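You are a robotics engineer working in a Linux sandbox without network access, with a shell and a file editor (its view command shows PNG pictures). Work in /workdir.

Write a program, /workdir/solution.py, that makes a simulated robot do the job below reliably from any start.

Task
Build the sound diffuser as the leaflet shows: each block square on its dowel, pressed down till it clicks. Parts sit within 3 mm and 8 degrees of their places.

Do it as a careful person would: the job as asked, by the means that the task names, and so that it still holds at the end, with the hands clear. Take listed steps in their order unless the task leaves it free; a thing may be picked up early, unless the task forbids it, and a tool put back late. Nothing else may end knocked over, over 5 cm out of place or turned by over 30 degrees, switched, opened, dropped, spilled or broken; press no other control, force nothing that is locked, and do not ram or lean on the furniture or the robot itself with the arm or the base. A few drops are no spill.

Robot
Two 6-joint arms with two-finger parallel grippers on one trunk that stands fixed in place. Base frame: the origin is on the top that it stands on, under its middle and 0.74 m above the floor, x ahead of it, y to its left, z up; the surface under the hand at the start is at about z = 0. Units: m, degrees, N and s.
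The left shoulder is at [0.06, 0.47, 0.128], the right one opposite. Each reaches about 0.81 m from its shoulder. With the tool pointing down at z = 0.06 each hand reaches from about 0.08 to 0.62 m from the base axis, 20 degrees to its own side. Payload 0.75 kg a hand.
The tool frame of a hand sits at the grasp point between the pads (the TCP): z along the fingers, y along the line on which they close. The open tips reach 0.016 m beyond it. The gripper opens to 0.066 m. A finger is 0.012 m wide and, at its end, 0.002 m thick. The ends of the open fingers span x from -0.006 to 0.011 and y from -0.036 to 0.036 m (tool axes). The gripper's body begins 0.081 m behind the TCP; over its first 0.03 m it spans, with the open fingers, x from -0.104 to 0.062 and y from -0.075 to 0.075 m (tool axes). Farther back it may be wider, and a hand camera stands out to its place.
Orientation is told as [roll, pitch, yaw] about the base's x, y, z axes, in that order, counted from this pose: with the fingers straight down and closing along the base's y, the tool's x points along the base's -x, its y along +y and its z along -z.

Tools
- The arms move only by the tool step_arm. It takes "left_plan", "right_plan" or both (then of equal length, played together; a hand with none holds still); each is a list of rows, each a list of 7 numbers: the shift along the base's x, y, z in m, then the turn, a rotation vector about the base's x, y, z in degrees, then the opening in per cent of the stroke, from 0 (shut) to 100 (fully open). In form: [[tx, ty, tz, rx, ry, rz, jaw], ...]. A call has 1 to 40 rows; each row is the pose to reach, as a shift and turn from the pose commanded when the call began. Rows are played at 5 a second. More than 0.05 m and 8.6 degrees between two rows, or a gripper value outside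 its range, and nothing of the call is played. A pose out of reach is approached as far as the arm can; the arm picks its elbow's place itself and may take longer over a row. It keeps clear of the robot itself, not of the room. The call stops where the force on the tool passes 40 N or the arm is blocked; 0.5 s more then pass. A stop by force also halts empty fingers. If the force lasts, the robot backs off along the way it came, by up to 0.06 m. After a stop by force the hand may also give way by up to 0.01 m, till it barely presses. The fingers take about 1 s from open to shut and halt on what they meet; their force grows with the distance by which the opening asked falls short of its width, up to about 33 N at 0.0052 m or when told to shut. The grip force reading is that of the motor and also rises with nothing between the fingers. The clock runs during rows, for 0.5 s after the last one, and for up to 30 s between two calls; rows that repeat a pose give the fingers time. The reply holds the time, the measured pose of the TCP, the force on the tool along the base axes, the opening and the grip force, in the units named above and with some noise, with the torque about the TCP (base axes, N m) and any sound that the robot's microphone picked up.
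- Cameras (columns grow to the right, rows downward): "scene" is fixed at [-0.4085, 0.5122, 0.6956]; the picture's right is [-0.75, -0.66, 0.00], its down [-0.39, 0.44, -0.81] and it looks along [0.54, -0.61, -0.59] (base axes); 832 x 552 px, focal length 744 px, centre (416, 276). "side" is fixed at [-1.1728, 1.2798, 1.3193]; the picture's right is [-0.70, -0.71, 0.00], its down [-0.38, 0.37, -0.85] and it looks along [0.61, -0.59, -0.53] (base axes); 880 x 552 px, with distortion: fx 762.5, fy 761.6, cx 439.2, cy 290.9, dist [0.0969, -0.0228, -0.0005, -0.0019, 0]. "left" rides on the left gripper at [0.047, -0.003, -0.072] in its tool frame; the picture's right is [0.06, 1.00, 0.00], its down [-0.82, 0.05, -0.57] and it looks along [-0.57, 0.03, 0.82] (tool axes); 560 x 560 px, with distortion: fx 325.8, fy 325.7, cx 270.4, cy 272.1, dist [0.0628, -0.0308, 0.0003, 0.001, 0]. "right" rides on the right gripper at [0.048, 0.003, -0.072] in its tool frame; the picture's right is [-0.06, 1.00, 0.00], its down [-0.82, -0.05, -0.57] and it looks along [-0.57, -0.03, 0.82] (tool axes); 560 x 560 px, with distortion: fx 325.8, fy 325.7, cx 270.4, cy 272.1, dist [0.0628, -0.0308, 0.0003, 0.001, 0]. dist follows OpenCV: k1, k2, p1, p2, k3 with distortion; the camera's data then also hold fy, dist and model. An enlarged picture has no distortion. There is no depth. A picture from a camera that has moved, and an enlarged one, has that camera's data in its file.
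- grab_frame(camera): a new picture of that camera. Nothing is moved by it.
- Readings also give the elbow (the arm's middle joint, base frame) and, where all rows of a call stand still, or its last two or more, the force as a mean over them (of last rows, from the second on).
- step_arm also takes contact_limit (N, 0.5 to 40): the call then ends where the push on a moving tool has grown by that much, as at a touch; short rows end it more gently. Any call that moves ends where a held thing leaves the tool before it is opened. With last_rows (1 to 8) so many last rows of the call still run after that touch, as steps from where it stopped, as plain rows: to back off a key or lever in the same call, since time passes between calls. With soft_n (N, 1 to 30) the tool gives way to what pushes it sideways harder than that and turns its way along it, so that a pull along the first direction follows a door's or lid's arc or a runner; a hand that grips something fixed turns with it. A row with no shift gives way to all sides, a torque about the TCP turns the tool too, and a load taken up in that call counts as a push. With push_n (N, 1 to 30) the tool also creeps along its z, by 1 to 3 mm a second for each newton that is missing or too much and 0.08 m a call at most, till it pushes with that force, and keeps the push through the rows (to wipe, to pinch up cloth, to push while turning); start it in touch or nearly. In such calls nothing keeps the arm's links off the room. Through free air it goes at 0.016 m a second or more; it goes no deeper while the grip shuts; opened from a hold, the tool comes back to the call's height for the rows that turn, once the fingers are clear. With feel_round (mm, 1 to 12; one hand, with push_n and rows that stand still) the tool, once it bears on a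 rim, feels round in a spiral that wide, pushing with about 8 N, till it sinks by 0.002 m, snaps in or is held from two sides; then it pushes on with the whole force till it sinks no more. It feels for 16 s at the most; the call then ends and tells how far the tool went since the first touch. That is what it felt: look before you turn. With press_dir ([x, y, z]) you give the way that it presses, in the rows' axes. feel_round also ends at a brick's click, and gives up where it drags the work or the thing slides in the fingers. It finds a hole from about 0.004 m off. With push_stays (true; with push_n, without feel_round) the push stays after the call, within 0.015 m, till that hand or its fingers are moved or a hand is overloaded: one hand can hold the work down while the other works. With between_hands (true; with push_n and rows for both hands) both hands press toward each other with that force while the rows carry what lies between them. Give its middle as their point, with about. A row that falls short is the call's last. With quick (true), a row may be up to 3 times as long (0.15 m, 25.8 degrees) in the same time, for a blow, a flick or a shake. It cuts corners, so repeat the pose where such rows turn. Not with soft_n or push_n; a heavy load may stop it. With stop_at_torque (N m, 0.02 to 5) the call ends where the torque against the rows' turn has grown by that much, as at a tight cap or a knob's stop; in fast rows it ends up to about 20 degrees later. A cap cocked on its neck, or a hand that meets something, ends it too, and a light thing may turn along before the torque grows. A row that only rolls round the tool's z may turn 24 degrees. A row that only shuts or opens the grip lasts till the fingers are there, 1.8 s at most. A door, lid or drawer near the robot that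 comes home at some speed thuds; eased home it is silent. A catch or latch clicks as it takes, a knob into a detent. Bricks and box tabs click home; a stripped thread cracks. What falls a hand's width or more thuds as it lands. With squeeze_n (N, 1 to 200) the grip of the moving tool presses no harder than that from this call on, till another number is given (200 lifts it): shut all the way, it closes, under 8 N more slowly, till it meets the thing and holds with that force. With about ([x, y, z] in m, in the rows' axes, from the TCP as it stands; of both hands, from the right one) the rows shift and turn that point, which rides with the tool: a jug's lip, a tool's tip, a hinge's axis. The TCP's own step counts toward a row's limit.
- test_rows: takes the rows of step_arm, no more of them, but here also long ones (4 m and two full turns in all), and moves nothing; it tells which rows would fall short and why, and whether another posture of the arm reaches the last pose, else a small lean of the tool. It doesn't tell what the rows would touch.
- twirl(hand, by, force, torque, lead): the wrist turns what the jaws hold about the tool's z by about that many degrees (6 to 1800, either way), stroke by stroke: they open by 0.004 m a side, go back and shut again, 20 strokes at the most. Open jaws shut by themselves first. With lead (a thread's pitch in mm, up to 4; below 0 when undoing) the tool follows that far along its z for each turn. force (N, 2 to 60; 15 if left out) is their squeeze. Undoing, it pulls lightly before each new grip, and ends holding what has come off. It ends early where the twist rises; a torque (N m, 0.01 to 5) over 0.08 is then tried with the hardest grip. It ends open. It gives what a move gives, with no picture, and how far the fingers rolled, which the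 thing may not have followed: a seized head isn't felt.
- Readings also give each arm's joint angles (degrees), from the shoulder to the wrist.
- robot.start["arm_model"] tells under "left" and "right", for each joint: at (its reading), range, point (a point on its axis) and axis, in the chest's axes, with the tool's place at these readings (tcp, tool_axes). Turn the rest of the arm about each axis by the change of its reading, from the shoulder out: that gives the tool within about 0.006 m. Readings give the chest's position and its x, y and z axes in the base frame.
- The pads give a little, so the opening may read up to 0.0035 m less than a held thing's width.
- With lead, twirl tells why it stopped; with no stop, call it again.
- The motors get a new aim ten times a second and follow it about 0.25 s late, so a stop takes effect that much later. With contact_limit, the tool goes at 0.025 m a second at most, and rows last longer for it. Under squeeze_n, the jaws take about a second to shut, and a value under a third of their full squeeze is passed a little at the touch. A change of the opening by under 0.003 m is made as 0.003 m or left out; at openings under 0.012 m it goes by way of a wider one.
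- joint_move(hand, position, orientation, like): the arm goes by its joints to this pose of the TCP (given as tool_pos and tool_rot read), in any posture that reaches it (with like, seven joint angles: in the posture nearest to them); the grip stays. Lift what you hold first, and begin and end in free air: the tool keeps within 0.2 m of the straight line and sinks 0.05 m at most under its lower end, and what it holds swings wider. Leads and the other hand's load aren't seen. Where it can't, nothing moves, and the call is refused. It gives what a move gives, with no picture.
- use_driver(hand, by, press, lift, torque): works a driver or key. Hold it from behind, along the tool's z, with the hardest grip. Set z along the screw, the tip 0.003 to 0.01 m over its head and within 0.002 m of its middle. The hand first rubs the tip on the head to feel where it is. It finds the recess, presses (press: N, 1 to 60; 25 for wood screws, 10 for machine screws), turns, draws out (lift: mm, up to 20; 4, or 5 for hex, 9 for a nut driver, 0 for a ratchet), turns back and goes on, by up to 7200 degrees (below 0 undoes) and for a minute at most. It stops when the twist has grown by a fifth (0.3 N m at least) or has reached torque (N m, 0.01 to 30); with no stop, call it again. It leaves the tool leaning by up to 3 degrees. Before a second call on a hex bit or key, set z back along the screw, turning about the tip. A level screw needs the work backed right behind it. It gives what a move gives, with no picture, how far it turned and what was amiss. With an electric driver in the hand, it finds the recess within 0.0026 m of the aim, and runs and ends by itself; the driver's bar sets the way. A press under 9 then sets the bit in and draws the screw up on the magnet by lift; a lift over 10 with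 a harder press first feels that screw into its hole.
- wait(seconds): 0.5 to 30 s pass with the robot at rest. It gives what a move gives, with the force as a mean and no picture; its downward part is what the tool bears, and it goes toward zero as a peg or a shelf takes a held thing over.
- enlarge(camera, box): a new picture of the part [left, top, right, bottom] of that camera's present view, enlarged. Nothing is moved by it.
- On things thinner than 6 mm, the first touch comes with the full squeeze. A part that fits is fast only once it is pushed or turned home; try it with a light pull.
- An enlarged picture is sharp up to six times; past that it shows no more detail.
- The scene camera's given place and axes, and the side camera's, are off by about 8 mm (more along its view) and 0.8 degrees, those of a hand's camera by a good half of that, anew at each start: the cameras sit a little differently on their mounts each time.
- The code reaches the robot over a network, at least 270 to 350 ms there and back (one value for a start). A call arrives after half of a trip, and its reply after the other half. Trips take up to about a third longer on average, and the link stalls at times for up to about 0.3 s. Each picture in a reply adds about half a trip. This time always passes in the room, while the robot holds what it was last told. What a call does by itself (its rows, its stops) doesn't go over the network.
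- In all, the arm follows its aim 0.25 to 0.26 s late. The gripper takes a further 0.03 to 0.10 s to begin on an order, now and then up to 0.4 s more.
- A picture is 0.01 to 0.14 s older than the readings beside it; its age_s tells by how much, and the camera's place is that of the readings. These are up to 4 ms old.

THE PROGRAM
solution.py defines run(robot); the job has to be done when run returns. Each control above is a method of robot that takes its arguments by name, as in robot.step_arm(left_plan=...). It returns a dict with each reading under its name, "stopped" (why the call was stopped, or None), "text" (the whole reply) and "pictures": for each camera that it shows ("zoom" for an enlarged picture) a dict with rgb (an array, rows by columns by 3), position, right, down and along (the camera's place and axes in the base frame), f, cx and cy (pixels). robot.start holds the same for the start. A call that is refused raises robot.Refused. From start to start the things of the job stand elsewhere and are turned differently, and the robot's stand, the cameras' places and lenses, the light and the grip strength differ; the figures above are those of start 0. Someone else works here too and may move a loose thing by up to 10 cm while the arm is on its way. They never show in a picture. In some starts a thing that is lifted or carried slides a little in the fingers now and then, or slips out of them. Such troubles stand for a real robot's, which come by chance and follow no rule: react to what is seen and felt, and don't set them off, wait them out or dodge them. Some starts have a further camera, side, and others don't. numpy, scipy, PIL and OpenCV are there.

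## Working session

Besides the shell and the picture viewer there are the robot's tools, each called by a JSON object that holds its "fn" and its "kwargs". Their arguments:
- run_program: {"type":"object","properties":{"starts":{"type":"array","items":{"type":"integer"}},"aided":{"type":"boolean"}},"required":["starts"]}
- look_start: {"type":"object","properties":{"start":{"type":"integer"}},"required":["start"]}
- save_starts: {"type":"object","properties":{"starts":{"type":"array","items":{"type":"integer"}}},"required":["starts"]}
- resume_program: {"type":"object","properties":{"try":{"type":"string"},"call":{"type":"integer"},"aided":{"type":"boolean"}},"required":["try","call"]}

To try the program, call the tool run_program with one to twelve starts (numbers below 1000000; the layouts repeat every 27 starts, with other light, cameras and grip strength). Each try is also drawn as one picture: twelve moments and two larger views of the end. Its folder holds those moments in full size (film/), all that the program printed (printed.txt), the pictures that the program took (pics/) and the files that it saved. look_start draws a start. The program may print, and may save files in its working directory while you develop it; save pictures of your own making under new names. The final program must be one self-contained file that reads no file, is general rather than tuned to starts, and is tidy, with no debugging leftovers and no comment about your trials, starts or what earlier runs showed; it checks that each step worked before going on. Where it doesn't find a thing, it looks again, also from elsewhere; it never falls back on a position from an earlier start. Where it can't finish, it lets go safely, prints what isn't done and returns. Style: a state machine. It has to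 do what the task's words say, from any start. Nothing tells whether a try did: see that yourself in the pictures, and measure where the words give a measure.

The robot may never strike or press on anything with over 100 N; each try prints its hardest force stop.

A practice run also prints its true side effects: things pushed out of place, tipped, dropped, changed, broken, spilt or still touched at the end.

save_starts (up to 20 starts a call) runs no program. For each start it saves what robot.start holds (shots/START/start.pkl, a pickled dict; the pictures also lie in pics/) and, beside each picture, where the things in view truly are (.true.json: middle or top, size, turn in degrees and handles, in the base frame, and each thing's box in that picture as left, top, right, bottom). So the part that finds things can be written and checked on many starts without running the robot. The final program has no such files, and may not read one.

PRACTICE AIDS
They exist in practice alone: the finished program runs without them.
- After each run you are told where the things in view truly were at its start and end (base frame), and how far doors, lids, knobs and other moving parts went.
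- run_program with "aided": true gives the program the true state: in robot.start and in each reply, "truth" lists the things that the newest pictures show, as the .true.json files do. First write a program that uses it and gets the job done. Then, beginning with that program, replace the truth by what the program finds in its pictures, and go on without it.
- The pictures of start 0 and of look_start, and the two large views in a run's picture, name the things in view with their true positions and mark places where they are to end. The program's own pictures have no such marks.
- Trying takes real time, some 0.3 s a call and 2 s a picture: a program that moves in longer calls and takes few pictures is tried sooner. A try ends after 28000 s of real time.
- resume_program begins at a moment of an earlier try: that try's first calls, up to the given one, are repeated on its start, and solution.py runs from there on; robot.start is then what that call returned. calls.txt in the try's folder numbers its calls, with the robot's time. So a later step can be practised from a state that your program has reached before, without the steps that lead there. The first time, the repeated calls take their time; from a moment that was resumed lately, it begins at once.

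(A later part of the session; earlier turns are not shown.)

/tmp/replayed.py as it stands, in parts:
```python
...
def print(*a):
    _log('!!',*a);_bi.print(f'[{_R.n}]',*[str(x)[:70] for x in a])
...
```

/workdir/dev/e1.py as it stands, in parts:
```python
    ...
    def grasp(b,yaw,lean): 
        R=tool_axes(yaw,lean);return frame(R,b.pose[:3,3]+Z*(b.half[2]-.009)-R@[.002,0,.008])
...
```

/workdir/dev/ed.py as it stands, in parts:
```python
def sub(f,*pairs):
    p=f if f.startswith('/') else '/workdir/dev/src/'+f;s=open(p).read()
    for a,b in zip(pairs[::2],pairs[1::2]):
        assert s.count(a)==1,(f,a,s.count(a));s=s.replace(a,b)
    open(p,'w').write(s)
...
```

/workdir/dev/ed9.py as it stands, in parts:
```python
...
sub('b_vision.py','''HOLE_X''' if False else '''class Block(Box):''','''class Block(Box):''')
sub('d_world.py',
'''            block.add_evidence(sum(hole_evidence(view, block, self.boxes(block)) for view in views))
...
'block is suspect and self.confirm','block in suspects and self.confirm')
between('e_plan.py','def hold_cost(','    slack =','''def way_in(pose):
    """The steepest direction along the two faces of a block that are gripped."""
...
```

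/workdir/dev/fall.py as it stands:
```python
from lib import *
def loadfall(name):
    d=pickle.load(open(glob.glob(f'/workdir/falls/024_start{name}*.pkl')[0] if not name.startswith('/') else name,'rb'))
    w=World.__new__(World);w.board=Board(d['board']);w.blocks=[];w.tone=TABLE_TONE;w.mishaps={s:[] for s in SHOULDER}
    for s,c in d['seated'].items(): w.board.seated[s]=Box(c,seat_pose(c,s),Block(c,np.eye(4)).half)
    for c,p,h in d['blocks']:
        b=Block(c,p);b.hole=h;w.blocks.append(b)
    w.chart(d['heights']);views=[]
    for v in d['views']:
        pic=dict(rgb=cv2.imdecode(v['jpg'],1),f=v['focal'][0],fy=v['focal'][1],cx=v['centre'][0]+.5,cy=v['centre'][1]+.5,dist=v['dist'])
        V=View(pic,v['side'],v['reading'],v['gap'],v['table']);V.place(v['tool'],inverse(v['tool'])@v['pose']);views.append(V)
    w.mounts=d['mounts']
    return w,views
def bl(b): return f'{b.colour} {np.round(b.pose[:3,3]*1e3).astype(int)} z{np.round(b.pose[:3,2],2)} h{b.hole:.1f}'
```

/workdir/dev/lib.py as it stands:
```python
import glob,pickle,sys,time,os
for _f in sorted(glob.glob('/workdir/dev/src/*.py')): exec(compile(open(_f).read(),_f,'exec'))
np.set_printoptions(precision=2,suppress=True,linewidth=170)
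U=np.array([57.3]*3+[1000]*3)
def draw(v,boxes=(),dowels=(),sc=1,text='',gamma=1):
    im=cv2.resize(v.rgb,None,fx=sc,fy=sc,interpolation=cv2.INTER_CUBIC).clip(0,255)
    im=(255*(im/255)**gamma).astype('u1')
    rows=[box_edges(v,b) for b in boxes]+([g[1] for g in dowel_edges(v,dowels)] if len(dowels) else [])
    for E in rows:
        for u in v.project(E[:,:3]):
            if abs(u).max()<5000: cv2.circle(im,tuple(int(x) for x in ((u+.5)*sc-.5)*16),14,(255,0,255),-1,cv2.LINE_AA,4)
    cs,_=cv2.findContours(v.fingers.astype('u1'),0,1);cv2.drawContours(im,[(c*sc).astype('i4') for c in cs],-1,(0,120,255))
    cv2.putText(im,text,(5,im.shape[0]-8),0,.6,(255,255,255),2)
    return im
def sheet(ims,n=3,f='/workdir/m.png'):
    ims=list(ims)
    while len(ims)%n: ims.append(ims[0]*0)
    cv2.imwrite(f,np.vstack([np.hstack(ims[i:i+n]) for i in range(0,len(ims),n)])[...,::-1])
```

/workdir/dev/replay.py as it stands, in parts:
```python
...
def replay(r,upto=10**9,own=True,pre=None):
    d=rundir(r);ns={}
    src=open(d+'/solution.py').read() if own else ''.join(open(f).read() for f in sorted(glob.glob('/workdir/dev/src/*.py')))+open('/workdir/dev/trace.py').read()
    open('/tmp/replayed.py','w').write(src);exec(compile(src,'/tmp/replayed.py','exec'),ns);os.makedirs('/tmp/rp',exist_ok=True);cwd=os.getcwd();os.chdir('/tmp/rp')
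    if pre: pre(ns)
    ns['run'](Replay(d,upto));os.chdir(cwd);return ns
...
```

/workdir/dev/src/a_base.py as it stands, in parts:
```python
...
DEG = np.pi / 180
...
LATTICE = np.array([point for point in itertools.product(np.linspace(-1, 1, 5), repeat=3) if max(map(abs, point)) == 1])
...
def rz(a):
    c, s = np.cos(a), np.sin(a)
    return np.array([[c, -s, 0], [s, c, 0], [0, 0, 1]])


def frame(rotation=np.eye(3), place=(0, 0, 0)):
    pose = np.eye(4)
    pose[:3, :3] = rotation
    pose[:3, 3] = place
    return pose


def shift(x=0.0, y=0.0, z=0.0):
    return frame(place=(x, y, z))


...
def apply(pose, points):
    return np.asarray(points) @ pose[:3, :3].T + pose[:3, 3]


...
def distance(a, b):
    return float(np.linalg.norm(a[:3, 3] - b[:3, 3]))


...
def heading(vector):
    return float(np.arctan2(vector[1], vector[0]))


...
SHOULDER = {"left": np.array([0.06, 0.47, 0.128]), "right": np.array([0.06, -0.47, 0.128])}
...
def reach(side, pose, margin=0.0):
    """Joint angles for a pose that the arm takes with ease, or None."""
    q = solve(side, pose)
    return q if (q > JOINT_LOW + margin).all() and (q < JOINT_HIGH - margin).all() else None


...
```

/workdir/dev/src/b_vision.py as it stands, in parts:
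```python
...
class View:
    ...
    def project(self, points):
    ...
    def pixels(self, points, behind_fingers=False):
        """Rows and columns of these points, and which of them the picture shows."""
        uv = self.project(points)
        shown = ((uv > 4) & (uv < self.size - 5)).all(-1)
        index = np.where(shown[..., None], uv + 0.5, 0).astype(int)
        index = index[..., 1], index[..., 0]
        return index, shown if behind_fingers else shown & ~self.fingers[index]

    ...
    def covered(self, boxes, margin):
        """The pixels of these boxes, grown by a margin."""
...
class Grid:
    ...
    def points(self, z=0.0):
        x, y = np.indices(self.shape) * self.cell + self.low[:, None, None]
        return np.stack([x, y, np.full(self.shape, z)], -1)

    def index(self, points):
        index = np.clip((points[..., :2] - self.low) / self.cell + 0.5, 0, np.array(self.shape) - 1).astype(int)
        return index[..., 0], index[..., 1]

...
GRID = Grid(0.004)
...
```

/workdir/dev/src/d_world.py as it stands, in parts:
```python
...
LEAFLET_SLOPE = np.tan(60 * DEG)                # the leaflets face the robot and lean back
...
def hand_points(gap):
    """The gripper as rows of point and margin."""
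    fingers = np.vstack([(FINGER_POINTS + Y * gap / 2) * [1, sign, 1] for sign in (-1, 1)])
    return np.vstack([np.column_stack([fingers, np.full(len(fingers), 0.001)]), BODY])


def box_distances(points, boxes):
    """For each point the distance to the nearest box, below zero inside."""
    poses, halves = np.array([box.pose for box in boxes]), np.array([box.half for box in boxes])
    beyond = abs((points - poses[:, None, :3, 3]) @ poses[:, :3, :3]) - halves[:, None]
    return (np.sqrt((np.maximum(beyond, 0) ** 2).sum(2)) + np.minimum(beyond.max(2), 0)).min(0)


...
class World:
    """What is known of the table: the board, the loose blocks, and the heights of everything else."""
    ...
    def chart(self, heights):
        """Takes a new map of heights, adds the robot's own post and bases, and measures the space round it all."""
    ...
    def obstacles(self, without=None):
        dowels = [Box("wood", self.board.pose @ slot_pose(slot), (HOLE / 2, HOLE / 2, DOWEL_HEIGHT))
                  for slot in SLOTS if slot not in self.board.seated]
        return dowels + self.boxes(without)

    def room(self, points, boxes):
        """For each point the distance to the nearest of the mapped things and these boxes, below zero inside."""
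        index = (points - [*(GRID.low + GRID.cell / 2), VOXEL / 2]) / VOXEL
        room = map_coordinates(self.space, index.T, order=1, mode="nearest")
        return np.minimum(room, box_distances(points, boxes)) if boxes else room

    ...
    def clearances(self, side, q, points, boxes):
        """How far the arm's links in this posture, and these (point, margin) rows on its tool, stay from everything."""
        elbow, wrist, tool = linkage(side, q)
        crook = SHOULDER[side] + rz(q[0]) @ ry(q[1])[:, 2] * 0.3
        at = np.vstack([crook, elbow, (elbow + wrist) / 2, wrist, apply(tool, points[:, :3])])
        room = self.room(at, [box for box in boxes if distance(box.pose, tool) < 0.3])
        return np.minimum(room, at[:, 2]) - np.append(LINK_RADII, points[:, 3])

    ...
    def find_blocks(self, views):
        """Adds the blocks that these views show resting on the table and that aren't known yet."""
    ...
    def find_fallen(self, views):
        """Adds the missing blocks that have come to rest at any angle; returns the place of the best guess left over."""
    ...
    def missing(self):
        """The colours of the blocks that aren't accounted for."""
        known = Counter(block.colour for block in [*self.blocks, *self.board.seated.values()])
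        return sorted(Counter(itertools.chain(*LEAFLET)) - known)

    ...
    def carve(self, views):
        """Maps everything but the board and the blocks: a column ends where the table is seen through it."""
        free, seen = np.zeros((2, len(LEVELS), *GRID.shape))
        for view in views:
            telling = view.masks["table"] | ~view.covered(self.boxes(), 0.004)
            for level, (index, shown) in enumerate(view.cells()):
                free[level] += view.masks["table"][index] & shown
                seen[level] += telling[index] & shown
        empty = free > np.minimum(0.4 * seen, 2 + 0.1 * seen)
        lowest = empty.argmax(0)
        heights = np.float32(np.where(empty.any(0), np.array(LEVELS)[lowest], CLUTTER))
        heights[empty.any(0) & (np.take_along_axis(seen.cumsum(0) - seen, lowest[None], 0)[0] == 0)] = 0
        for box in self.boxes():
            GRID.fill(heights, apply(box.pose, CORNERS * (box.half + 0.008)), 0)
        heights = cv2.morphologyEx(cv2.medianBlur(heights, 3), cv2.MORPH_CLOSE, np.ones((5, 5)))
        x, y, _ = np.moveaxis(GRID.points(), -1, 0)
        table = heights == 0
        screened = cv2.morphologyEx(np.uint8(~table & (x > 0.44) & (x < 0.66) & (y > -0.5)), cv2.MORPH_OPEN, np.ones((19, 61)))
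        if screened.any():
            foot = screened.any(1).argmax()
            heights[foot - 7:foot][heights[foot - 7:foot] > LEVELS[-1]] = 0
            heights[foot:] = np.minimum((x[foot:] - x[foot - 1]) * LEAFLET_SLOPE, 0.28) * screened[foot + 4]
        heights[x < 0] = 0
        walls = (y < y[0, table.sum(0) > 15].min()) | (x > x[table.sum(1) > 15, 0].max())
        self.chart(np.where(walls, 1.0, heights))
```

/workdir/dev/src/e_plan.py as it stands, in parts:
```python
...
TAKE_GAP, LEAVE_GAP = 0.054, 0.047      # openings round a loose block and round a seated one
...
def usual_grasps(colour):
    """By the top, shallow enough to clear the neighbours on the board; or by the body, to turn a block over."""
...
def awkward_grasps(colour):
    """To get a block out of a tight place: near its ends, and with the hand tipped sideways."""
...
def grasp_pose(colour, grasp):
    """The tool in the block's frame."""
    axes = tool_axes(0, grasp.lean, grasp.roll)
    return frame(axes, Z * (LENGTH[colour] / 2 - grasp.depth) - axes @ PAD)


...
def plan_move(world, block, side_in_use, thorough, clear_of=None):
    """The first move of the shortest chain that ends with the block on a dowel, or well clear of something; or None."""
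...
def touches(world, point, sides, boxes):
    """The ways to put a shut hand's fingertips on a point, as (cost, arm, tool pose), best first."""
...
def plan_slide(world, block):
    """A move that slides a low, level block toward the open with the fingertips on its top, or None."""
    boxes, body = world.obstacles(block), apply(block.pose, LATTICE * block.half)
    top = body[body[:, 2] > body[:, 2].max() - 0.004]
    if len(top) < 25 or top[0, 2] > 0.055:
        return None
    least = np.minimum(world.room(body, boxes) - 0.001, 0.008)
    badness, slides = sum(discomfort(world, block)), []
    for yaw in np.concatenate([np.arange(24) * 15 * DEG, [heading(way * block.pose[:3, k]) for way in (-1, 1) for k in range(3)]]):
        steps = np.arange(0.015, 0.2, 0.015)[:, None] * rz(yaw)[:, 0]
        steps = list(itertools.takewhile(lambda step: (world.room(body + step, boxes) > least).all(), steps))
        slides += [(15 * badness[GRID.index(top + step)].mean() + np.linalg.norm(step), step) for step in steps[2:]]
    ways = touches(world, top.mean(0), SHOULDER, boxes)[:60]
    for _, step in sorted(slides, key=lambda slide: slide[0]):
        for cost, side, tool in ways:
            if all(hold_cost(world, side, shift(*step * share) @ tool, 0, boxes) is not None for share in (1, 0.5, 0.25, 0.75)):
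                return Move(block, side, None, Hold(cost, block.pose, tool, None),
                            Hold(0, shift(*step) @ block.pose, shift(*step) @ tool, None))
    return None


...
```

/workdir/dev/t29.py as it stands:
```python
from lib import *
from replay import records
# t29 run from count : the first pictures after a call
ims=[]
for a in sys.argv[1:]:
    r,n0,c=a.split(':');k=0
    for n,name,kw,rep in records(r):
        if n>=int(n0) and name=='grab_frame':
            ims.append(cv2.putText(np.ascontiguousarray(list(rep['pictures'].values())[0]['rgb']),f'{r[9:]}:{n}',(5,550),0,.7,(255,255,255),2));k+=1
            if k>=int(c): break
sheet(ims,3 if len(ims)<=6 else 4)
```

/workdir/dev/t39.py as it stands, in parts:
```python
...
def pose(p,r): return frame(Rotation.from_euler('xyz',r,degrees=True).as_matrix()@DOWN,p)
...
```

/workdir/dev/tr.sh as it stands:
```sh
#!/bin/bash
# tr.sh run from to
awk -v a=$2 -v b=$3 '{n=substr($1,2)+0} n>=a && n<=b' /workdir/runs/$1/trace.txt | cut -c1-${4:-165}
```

```bash
cd /workdir/dev; cat t30.py t34.py; cp -r src src_v4; sed -n 20,60p replay.py; ./tr.sh 025_start68 700 760 | grep -v "settle\| hold \| board \|search "; python3 t29.py 025_start68:738:6
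```

```text
# dumps the state at each find_fallen call that follows a drop
import sys,os,pickle,copy
from replay import *
r=sys.argv[1];os.makedirs('/workdir/falls',exist_ok=True);seen={}
def pre(ns):
    f=ns['World'].find_blocks
    def fb(w,views):
        j=ns['_JOB']
        if j.surveyed and w.missing():
            key=(len(w.board.seated),tuple(w.missing()));seen[key]=seen.get(key,0)+1
            if seen[key]<=3:
                d=dict(board=w.board.pose,seated={s:b.colour for s,b in w.board.seated.items()},blocks=[(b.colour,b.pose,b.hole) for b in w.blocks],heights=w.heights,
                  views=[dict(jpg=cv2.imencode('.png',v.rgb)[1],**{k:getattr(v,k) for k in('focal','centre','dist','side','reading','gap','table','tool','pose')}) for v in views],
                  mounts={s:a.mount for s,a in j.arms.items()},n=ns['_R'].n)
                pickle.dump(d,open(f'/workdir/falls/{r}_{ns["_R"].n:04d}_{len(views)}.pkl','wb'))
            elif seen[key]>6: raise SystemExit
        return f(w,views)
    ns['World'].find_blocks=fb
replay(r,pre=pre)
from fall import *
w,views=loadfall('40_0883');w.find_blocks(views);w.find_fallen(views);b=w.blocks[-1];print(bl(b))
print('room of block',w.room(apply(b.pose,LATTICE*b.half),[]).min(), w.room(b.pose[None,:3,3],[]))
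boxes=w.obstacles(b);res=[]
for side,g in usual_grasps('teal')+awkward_grasps('teal'):
    for k in range(4):
        tool=b.pose@frame(rz(k*np.pi/2))@grasp_pose('teal',g);q=reach(side,tool)
        if q is not None and tool[2,2]<.05 and abs(tool[2,1])<.72:
            c=w.clearances(side,q,hand_points(TAKE_GAP),boxes);res.append((round(c.min()*1e3,1),c.argmin(),side,round(g.lean/DEG),round(g.roll/DEG),g.depth,k,reach(side,shift(z=.04)@tool) is not None))
for r in sorted(res)[::-1][:10]: print(r)
        return call
def rundir(r): return sorted(glob.glob(f'/workdir/runs/{r}*'),key=len)[0]
def replay(r,upto=10**9,own=True,pre=None):
    d=rundir(r);ns={}
    src=open(d+'/solution.py').read() if own else ''.join(open(f).read() for f in sorted(glob.glob('/workdir/dev/src/*.py')))+open('/workdir/dev/trace.py').read()
    open('/tmp/replayed.py','w').write(src);exec(compile(src,'/tmp/replayed.py','exec'),ns);os.makedirs('/tmp/rp',exist_ok=True);cwd=os.getcwd();os.chdir('/tmp/rp')
    if pre: pre(ns)
    ns['run'](Replay(d,upto));os.chdir(cwd);return ns
def records(r):
    R=Replay(rundir(r),0);n=0
    yield 0,'start',{},R.start
    while True:
        try: e=R._get()
        except EOFError: return
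        n+=1;yield (n,*e)
[700 1608]  seen fits2 sup1.00 n47 [ 0.2  0.  -0.3 -0.3  1.2 -0.1] 4.9
[706 1620] DROP 11 red (2, 4) [ 77.7 -29.4  96.7]
[708 1623] !! line_up: dev drop
[721 1648] SEARCHED missing [] new ['red [466 -14  18] z[-0.05 -1.    0.  ] yaw-93 h0.7'] gone []
[721 1648] MOVE brown [ 410 -101   17] z[1.   0.01 0.  ] yaw1 h2.0 right lean-78 r0 d42 0.21 0.1 None [ 232. -132.   19.] cpu277
[726 1668]  seen fits2 sup0.94 n64 [-0.  -0.2 -0.2 -2.5  2.   3.5] 3.1
[737 1690] !! choose: no way to take a red block
[747 1708] SEARCHED missing [] new [] gone []
[747 1708] !! choose: no way to take a red block
[757 1727] SEARCHED missing [] new [] gone []
[757 1727] !! choose: no way to take a red block
```

View /workdir/m.png

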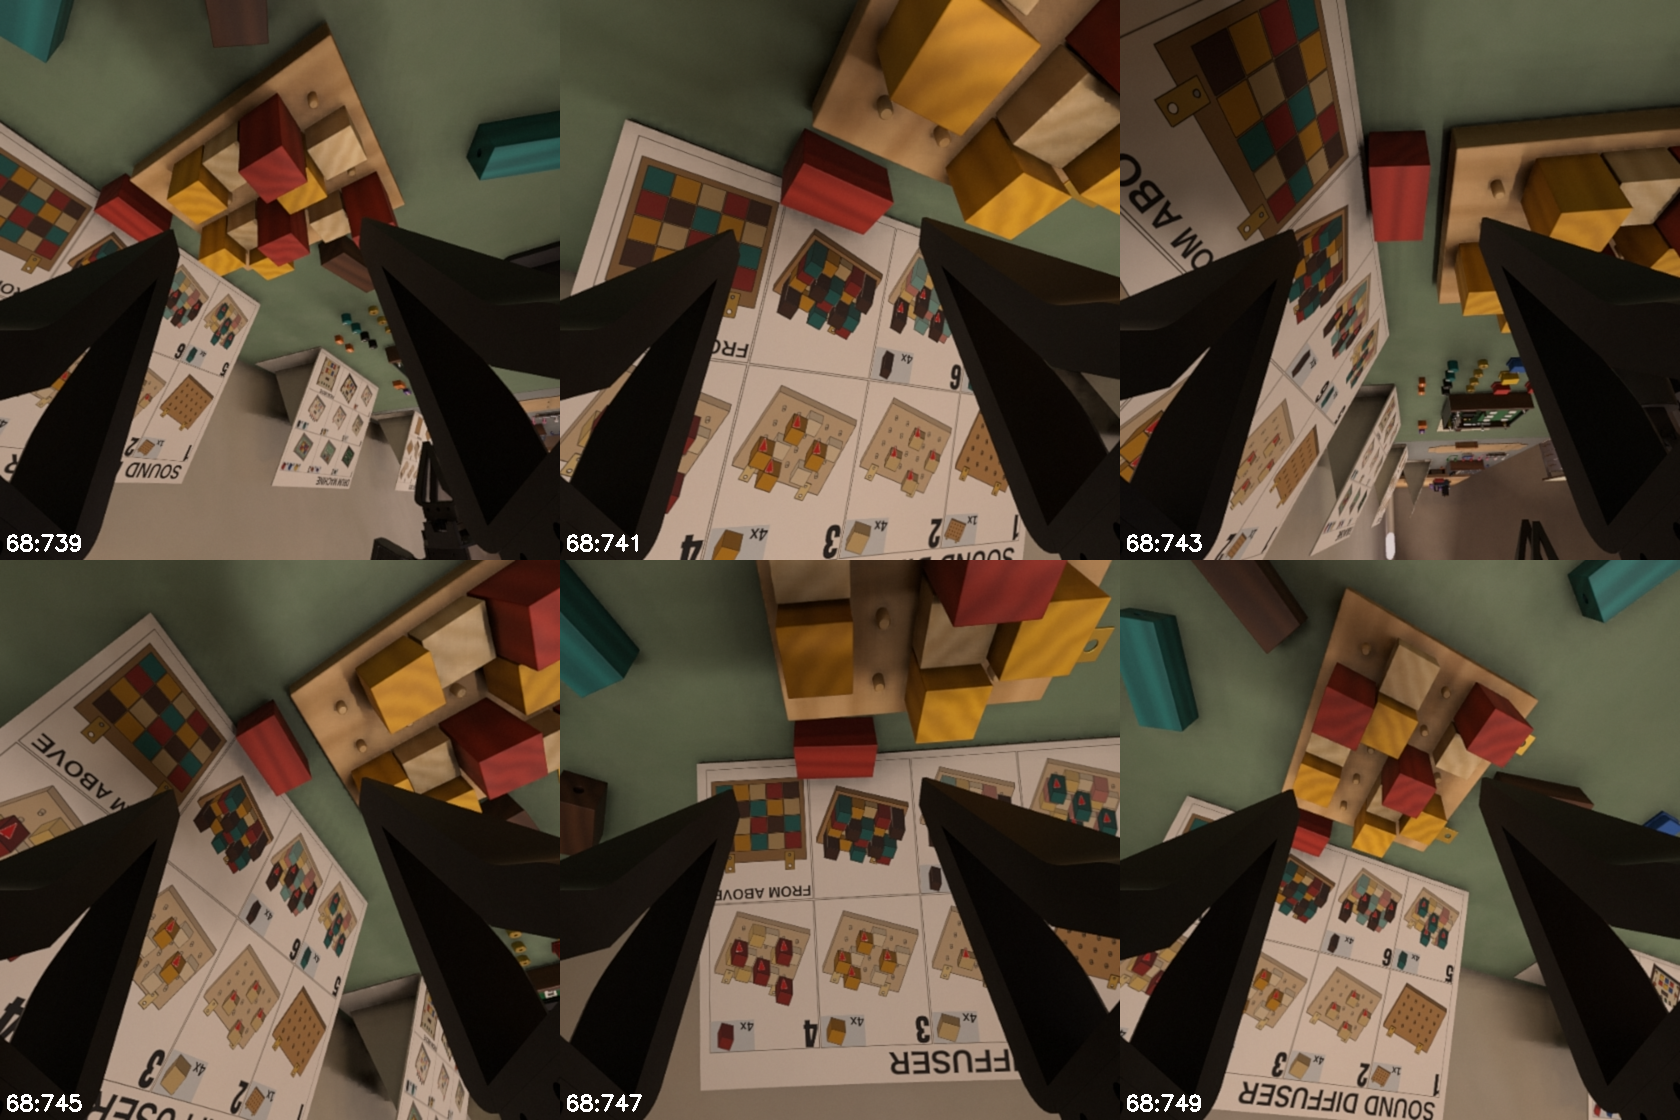

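```bash
cd /workdir/dev; cat > t42.py <<'EOF'
# t42 run call: dumps the state at the first find_blocks after that call
import sys,os,pickle
from replay import *
r=sys.argv[1];ats=[int(a) for a in sys.argv[2:]]
def pre(ns):
    f=ns['World'].find_blocks
    def fb(w,views):
        j=ns['_JOB']
        if ns['_R'].n>=ats[0]:
            d=dict(board=w.board.pose,seated={s:b.colour for s,b in w.board.seated.items()},blocks=[(b.colour,b.pose,b.hole) for b in w.blocks],heights=w.heights,
                  views=[dict(jpg=cv2.imencode('.png',v.rgb)[1],**{k:getattr(v,k) for k in('focal','centre','dist','side','reading','gap','table','tool','pose')}) for v in views],
                  mounts={s:a.mount for s,a in j.arms.items()},n=ns['_R'].n)
            pickle.dump(d,open(f'/workdir/falls/{r}_{ns["_R"].n:04d}_{len(views)}.pkl','wb'));ats.pop(0)
            if not ats: raise SystemExit
        return f(w,views)
    ns['World'].find_blocks=fb
replay(r,pre=pre)
EOF
sed -i "s#/workdir/falls/024_start{name}#/workdir/falls/02?_start{name}#" fall.py
(python3 t42.py 025_start68 0 740 > /tmp/a.txt 2>&1 &) ; python3 t42.py 025_start31 0 85 >/tmp/b.txt 2>&1; sleep 240; ls ../falls | grep 025; cat w.py
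```

```text
025_start31_0067_30.pkl
025_start31_0092_5.pkl
025_start68_0067_30.pkl
from lib import *
from replay import rundir
def load(r):
    bl,B,h=pickle.load(open(rundir(r)+'/world.pkl','rb'))
    w=World();w.board=Board(B);w.blocks=[Block(c,p) for c,p,_ in bl]
    for b,(_,_,ho) in zip(w.blocks,bl): b.hole=ho
    h=h.copy()
    if r<'020': h[abs(h-.3)<1e-3]=.11
    w.chart(h);return w
```

```bash
cd /workdir/dev; sleep 45; ls ../falls | grep 025; cat /tmp/a.txt | tail -3; cat > t43.py <<'EOF'
from fall import *
w,views=loadfall('68_074');b=[b for b in w.blocks if b.colour=='red'][0];print(bl(b))
H=w.heights;i,j=GRID.index(b.pose[:3,3]);print([(round(GRID.low[0]+GRID.cell*k,3),round(float(H[k,j]),3)) for k in range(i-4,i+16)])
print('room of block',w.room(apply(b.pose,LATTICE*b.half),[]).min())
# leaflet foot line from the pictures: rays through table/paper boundary
ims=[]
for v in views:
    im=draw(v,[b],sc=1)
    for x,c in ((.48,(255,0,0)),(.49,(0,255,0)),(.5,(0,0,255))):
        P=np.array([(x,y,0) for y in np.arange(-.15,.3,.01)])
        for u in v.project(P):
            if abs(u).max()<2000: cv2.circle(im,tuple(int(t) for t in u),1,c,-1)
    ims.append(im)
sheet(ims[:6],3)
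boxes=w.obstacles(b);res=[]
for side,g in usual_grasps('red')+awkward_grasps('red'):
    for k in range(4):
        tool=b.pose@frame(rz(k*np.pi/2))@grasp_pose('red',g);q=reach(side,tool)
        if q is not None and tool[2,2]<.05 and abs(tool[2,1])<.72:
            c=w.clearances(side,q,hand_points(TAKE_GAP),boxes);res.append((round(c.min()*1e3,1),np.round(hand_points(TAKE_GAP)[c.argmin()-4]*1e3),side,round(g.lean/DEG),round(g.roll/DEG),g.depth,k,reach(side,shift(z=.04)@tool) is not None))
for r in sorted(res,key=lambda r:-r[0])[:6]: print(r)
print(plan_slide(w,b))
EOF
python3 t43.py
```

```text
025_start31_0067_30.pkl
025_start31_0092_5.pkl
025_start68_0067_30.pkl
025_start68_0747_5.pkl
[708] line_up: dev drop
[737] choose: no way to take a red block
seated 11 cpu 259
red [466 -13  19] z[-0.05 -1.    0.  ] h0.7
[(np.float64(0.448), 0.0), (np.float64(0.452), 0.0), (np.float64(0.456), 0.0), (np.float64(0.46), 0.0), (np.float64(0.464), 0.0), (np.float64(0.468), 0.0), (np.float64(0.472), 0.0), (np.float64(0.476), 0.0), (np.float64(0.48), 0.0), (np.float64(0.484), 0.0), (np.float64(0.488), 0.0), (np.float64(0.492), 0.0), (np.float64(0.496), 0.021), (np.float64(0.5), 0.028), (np.float64(0.504), 0.035), (np.float64(0.508), 0.042), (np.float64(0.512), 0.048), (np.float64(0.516), 0.055), (np.float64(0.52), 0.062), (np.float64(0.524), 0.069)]
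room of block 0.006654805
(np.float64(-1.6), array([ -6., -30.,  16.,   1.]), 'right', -60, -18, 0.012, 2, True)
(np.float64(-2.2), array([-12.,  37.,  -4.,   1.]), 'right', -75, -18, 0.012, 2, True)
(np.float64(-2.2), array([-12.,  37.,  -4.,   1.]), 'right', -90, -18, 0.012, 2, True)
(np.float64(-2.7), array([-8., 32., 10.,  1.]), 'right', 75, 9, 0.012, 0, True)
(np.float64(-2.9), array([ -8., -32.,  10.,   1.]), 'right', -75, -9, 0.012, 2, True)
(np.float64(-2.9), array([ -6., -30.,  16.,   1.]), 'left', -90, -18, 0.035, 2, True)
None
```

View /workdir/m.png

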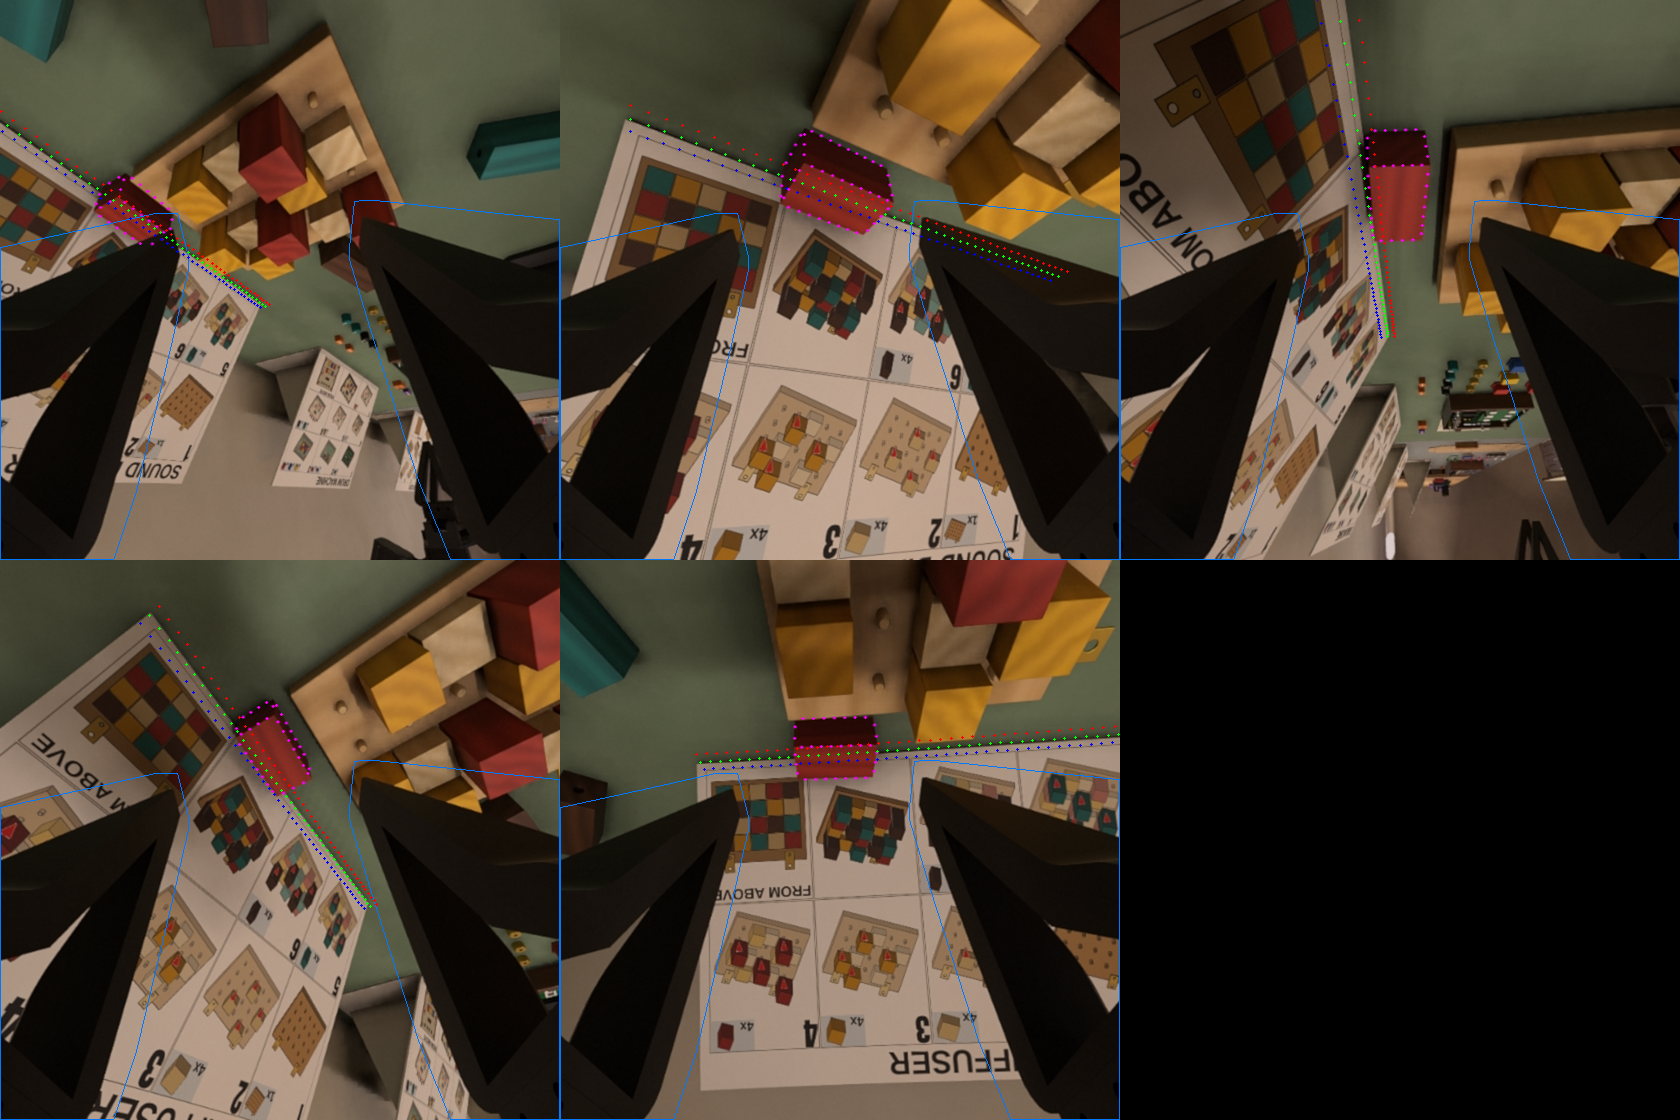

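```bash
cd /workdir/dev; cat > t44.py <<'EOF'
from fall import *
w,views=loadfall('68_074');b=[b for b in w.blocks if b.colour=='red'][0];print(bl(b));print([bl(x) for x in w.blocks])
boxes, body = w.obstacles(b), apply(b.pose, LATTICE * b.half)
top = body[body[:, 2] > body[:, 2].max() - 0.004];print(len(top),top[0])
least = np.minimum(w.room(body, boxes) - 0.001, 0.008)
for yaw in np.concatenate([np.arange(24) * 15 * DEG, [heading(way * b.pose[:3, k]) for way in (-1, 1) for k in range(3)]]):
    steps = np.arange(0.015, 0.2, 0.015)[:, None] * rz(yaw)[:, 0]
    steps = list(itertools.takewhile(lambda step: (w.room(body + step, boxes) > least).all(), steps))
    if steps: print(round(yaw/DEG),len(steps))
ways = touches(w, top.mean(0), SHOULDER, boxes);print(len(ways))
H=w.heights
for j in range(-40,41,8):
    i,jj=GRID.index(b.pose[:3,3]);print(round(GRID.low[1]+GRID.cell*(jj+j),3),H[i:i+12,jj+j]*1e3)
EOF
python3 t44.py
```

```text
red [466 -13  19] z[-0.05 -1.    0.  ] h0.7
['teal [ 86 139  20] z[-0.91  0.4   0.01] h0.6', 'brown [ 233 -132   19] z[-0.5  -0.87  0.  ] h2.0', 'brown [297 229  18] z[ 0.23 -0.97 -0.  ] h1.0', 'teal [ 344 -185   19] z[ 0.95  0.31 -0.  ] h0.0', 'brown [ 174 -251   19] z[ 1. -0.  0.] h0.0', 'teal [ 453 -403   19] z[-1.   -0.02 -0.  ] h0.5', 'teal [ 400 -286   19] z[-0.05 -1.    0.  ] h0.5', 'brown [ 545 -301   20] z[-0.83  0.56 -0.01] h0.0', 'red [466 -13  19] z[-0.05 -1.    0.  ] h0.7']
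25 [0.45 0.02 0.04]
120 1
225 1
240 1
61
-0.172 [0. 0. 0. 0. 0. 0. 0. 0. 0. 0. 0. 0.]
-0.14 [ 0.    0.    0.    0.    0.    0.    6.93 13.86 20.78 27.71 34.64 41.57]
-0.108 [ 0.    0.    0.    0.    0.    0.    6.93 13.86 20.78 27.71 34.64 41.57]
-0.076 [ 0.    0.    0.    0.    0.    0.    6.93 13.86 20.78 27.71 34.64 41.57]
-0.044 [ 0.    0.    0.    0.    0.    0.    0.    0.   20.78 27.71 34.64 41.57]
-0.012 [ 0.    0.    0.    0.    0.    0.    0.    0.   20.78 27.71 34.64 41.57]
0.02 [ 0.    0.    0.    0.    0.    0.    0.    0.    0.   27.71 34.64 41.57]
0.052 [ 0.    0.    0.    0.    0.    0.    6.93 13.86 20.78 27.71 34.64 41.57]
0.084 [ 0.    0.    0.    0.    0.    0.    6.93 13.86 20.78 27.71 34.64 41.57]
0.116 [ 0.    0.    0.    0.    0.    0.    6.93 13.86 20.78 27.71 34.64 41.57]
0.148 [ 0.    0.    0.    0.    0.    0.    6.93 13.86 20.78 27.71 34.64 41.57]
```

```bash
cd /workdir/dev; for s in 28 29 32 35 38 45 46 63 66 67; do echo $s; done | xargs -P2 -I{} sh -c 'python3 t42.py 025_start{} 0 >/dev/null 2>&1'; cat > t45.py <<'EOF'
from fall import *
for f in sorted(glob.glob('/workdir/falls/025_start*_00[5-7]?_*.pkl')):
    w,views=loadfall(f);w.find_blocks(views);w.carve(views);H=w.heights
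    j=GRID.index(np.array([0,.05]))[1];js=np.arange(j-30,j+50);col=np.median(H[:,js],1);i=np.where((col>0)&(np.arange(len(col))>140))[0][0];zero=GRID.low[0]+GRID.cell*i-col[i]/LEAFLET_SLOPE
    xs=np.arange(.44,.62,.001);out=[]
    for y0 in (-.08,.05,.2):
        P=np.array([[(x,y,0) for y in y0+np.arange(-.04,.041,.01)] for x in xs]);fr=0;se=1e-9;es=[]
        for v in views:
            idx,sh=v.pixels(P);sh&=~v.covered(w.boxes(),.004)[idx]
            paper=v.rgb[idx].astype(float).sum(2)
            if distance(v.pose,shift(.5,y0))<.4 and sh.mean()>.6:
                t=(v.masks['table'][idx]*sh).sum(1)/(sh.sum(1)+1e-9)
                k=np.where(t>.5)[0]
                if len(k): 
                    g=np.where(np.diff(np.append(k,999))>15)[0][0];es.append(xs[k[g]])
        out.append(f'{np.median(es)*1e3:.0f}({len(es)})' if es else '-')
    print(f[15:27],f'zero {zero*1e3:.0f}',out,flush=True)
EOF
python3 t45.py
```

```text
025_start28_ zero 536 ['540(2)', '-', '556(1)']
025_start29_ zero 528 ['536(2)', '534(3)', '534(2)']
025_start31_ zero 476 ['481(2)', '482(1)', '485(2)']
025_start32_ zero 528 ['536(1)', '534(1)', '534(2)']
025_start35_ zero 532 ['540(2)', '538(1)', '537(2)']
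025_start38_ zero 532 ['-', '537(2)', '538(1)']
025_start45_ zero 528 ['-', '536(1)', '-']
025_start46_ zero 528 ['531(1)', '532(4)', '529(1)']
025_start63_ zero 532 ['535(3)', '535(1)', '534(1)']
025_start66_ zero 524 ['529(2)', '529(3)', '496(2)']
025_start67_ zero 520 ['535(2)', '534(3)', '619(2)']
025_start68_ zero 484 ['489(1)', '490(4)', '484(1)']
```

```bash
cd /workdir/dev; cat > ed10.py <<'EOF'
from ed import *
sub('d_world.py','(x[foot:] - x[foot - 1]) * LEAFLET_SLOPE','(x[foot:] - x[foot]) * LEAFLET_SLOPE')
sub('e_plan.py','''    least = np.minimum(world.room(body, boxes) - 0.001, 0.008)
''','''
    def room(points):
        """The map errs on the safe side, so the block may brush along what it shows."""
        return np.minimum(world.room(points, []) + 0.014, box_distances(points, boxes))

    least = np.minimum(room(body) - 0.001, 0.008)
''','(world.room(body + step, boxes) > least).all()','(room(body + step) > least).all()')
EOF
python3 ed10.py; cat > t46.py <<'EOF'
from fall import *
def shifted(w):
    H=w.heights.copy();x=GRID.points()[...,0];m=(x>.46)&(H>0)&(H<.279)&(abs(GRID.points()[...,1]-.05)<.25);H[m]=np.maximum(H[m]-.004*LEAFLET_SLOPE,0);w.chart(H)
def show(m): return m and (m.side,m.grasp and (round(m.grasp.lean/DEG),round(m.grasp.roll/DEG),m.grasp.depth),round(m.start.cost,2),np.round(m.end.pose[:3,3]*1e3))
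w,views=loadfall('68_074');shifted(w);b=[b for b in w.blocks if b.colour=='red'][0]
t=time.process_time();print(show(plan_move(w,b,'right',True)),show(plan_slide(w,b)),time.process_time()-t)
w,views=loadfall('40_0883');shifted(w);w.find_blocks(views);w.find_fallen(views);b=w.blocks[-1];print(bl(b))
t=time.process_time();print(show(plan_move(w,b,'right',True)),show(plan_slide(w,b)),time.process_time()-t)
EOF
python3 t46.py
```

```text
None ('right', None, np.float64(0.27), array([ 458., -178.,   19.])) 0.4630270080000001
teal [ 538 -141   48] z[0.5  0.   0.86] h0.0
('right', (56, 0, 0.0342), np.float64(0.7), array([ 308., -268.,   45.])) None 13.68119721
```

```bash
cd /workdir/dev; cat > t47.py <<'EOF'
from fall import *
cf=World.confirm;M={}
def confirm(w,b,v,*a):
    m=cf(w,b,v,*a);M[id(b)]=m;return m
World.confirm=confirm
for f in sorted(glob.glob('/workdir/falls/*.pkl')):
    w,views=loadfall(f);n=len(w.blocks);miss=w.missing()
    if not miss: continue
    w.find_blocks(views);new=w.blocks[n:]
    if n==0: print(f[15:-4],'survey',len(new),np.sort([M[id(b)] for b in new])[:5]);continue
    if new: print(f[15:-4],*[f'{bl(b)} m{M[id(b)]:.2f}' for b in new],flush=True)
EOF
python3 t47.py
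```

```text
024_start36_0179_4 cream [194 180  15] z[ 0.  0. -1.] h2.0 m0.93
024_start36_0270_4 yellow [119 121  19] z[-0.98  0.22  0.  ] h0.0 m1.00
024_start36_0614_4 red [ 395 -142   35] z[ 0.  0. -1.] h2.0 m0.82
024_start36_0698_4 red [160 284  17] z[-0.76 -0.65  0.  ] h0.4 m0.94
024_start36_0816_4 teal [ 245 -266   18] z[ 0.47  0.88 -0.  ] h0.0 m1.00
024_start39_0175_4 cream [117 185  15] z[0. 0. 1.] h1.8 m1.00
024_start39_0493_4 red [399 247  19] z[-0.72  0.7  -0.  ] h0.0 m0.96
024_start40_0090_4 cream [410 128  15] z[ 0.  0. -1.] h2.0 m1.00
024_start40_0606_4 red [197 171  19] z[0.88 0.47 0.  ] h0.0 m0.81
024_start42_0084_4 cream [392 263  14] z[-0.  0.  1.] h0.4 m0.97
024_start42_0126_4 cream [417 154  19] z[ 0.54  0.84 -0.  ] h0.7 m0.90
024_start42_0555_4 red [512 104  35] z[ 0.  0. -1.] h0.6 m0.89
024_start42_0717_4 red [ 180 -193   18] z[ 0.25  0.97 -0.  ] h0.0 m0.84
024_start42_0785_4 teal [ 435 -182   19] z[0.78 0.62 0.  ] h0.5 m1.00
024_start42_1081_4 brown [285 255  18] z[-0.65  0.76  0.  ] h0.0 m0.96
024_start42_1290_4 survey 1 [1.]
024_start43_0134_4 cream [323 -49  19] z[-0.98  0.19 -0.  ] h0.5 m1.00
024_start43_0270_4 yellow [192 247  19] z[ 0.03 -1.   -0.  ] h0.4 m0.95
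024_start43_0337_4 yellow [ 142 -230   19] z[-0.98  0.22 -0.  ] h0.0 m1.00
024_start43_0590_4 red [ 107 -118   20] z[-0.06  1.   -0.  ] h0.0 m0.95
024_start43_0678_4 red [ 190 -179   18] z[1.   0.05 0.  ] h0.0 m1.00
024_start43_0965_4 teal [383 297  19] z[-0.17 -0.98 -0.  ] h0.3 m0.90
024_start43_1232_4 brown [ 182 -188   20] z[ 0.55 -0.83 -0.  ] h1.0 m1.00
025_start28_0070_30 survey 20 [0.85 0.9  0.93 0.94 0.95]
025_start29_0068_30 survey 20 [0.93 0.94 0.94 0.94 0.95]
025_start31_0067_30 survey 20 [0.92 0.92 0.94 0.95 0.95]
025_start31_0092_5 cream [604 780  18] z[0.52 0.85 0.  ] h0.0 m0.59
025_start32_0070_30 survey 20 [0.69 0.87 0.89 0.95 0.96]
025_start35_0072_31 survey 19 [0.85 0.88 0.9  0.92 0.94]
025_start38_0067_30 survey 19 [0.87 0.9  0.92 0.96 0.97]
025_start45_0068_30 survey 19 [0.92 0.94 0.94 0.94 0.94]
025_start46_0067_30 survey 20 [0.9  0.94 0.96 0.97 0.97]
025_start63_0068_30 survey 19 [0.93 0.94 0.94 0.95 0.95]
025_start66_0067_30 survey 20 [0.9  0.93 0.93 0.97 0.97]
025_start67_0068_30 survey 19 [0.83 0.87 0.89 0.89 0.9 ]
025_start68_0067_30 survey 20 [0.93 0.93 0.93 0.94 0.94]
```

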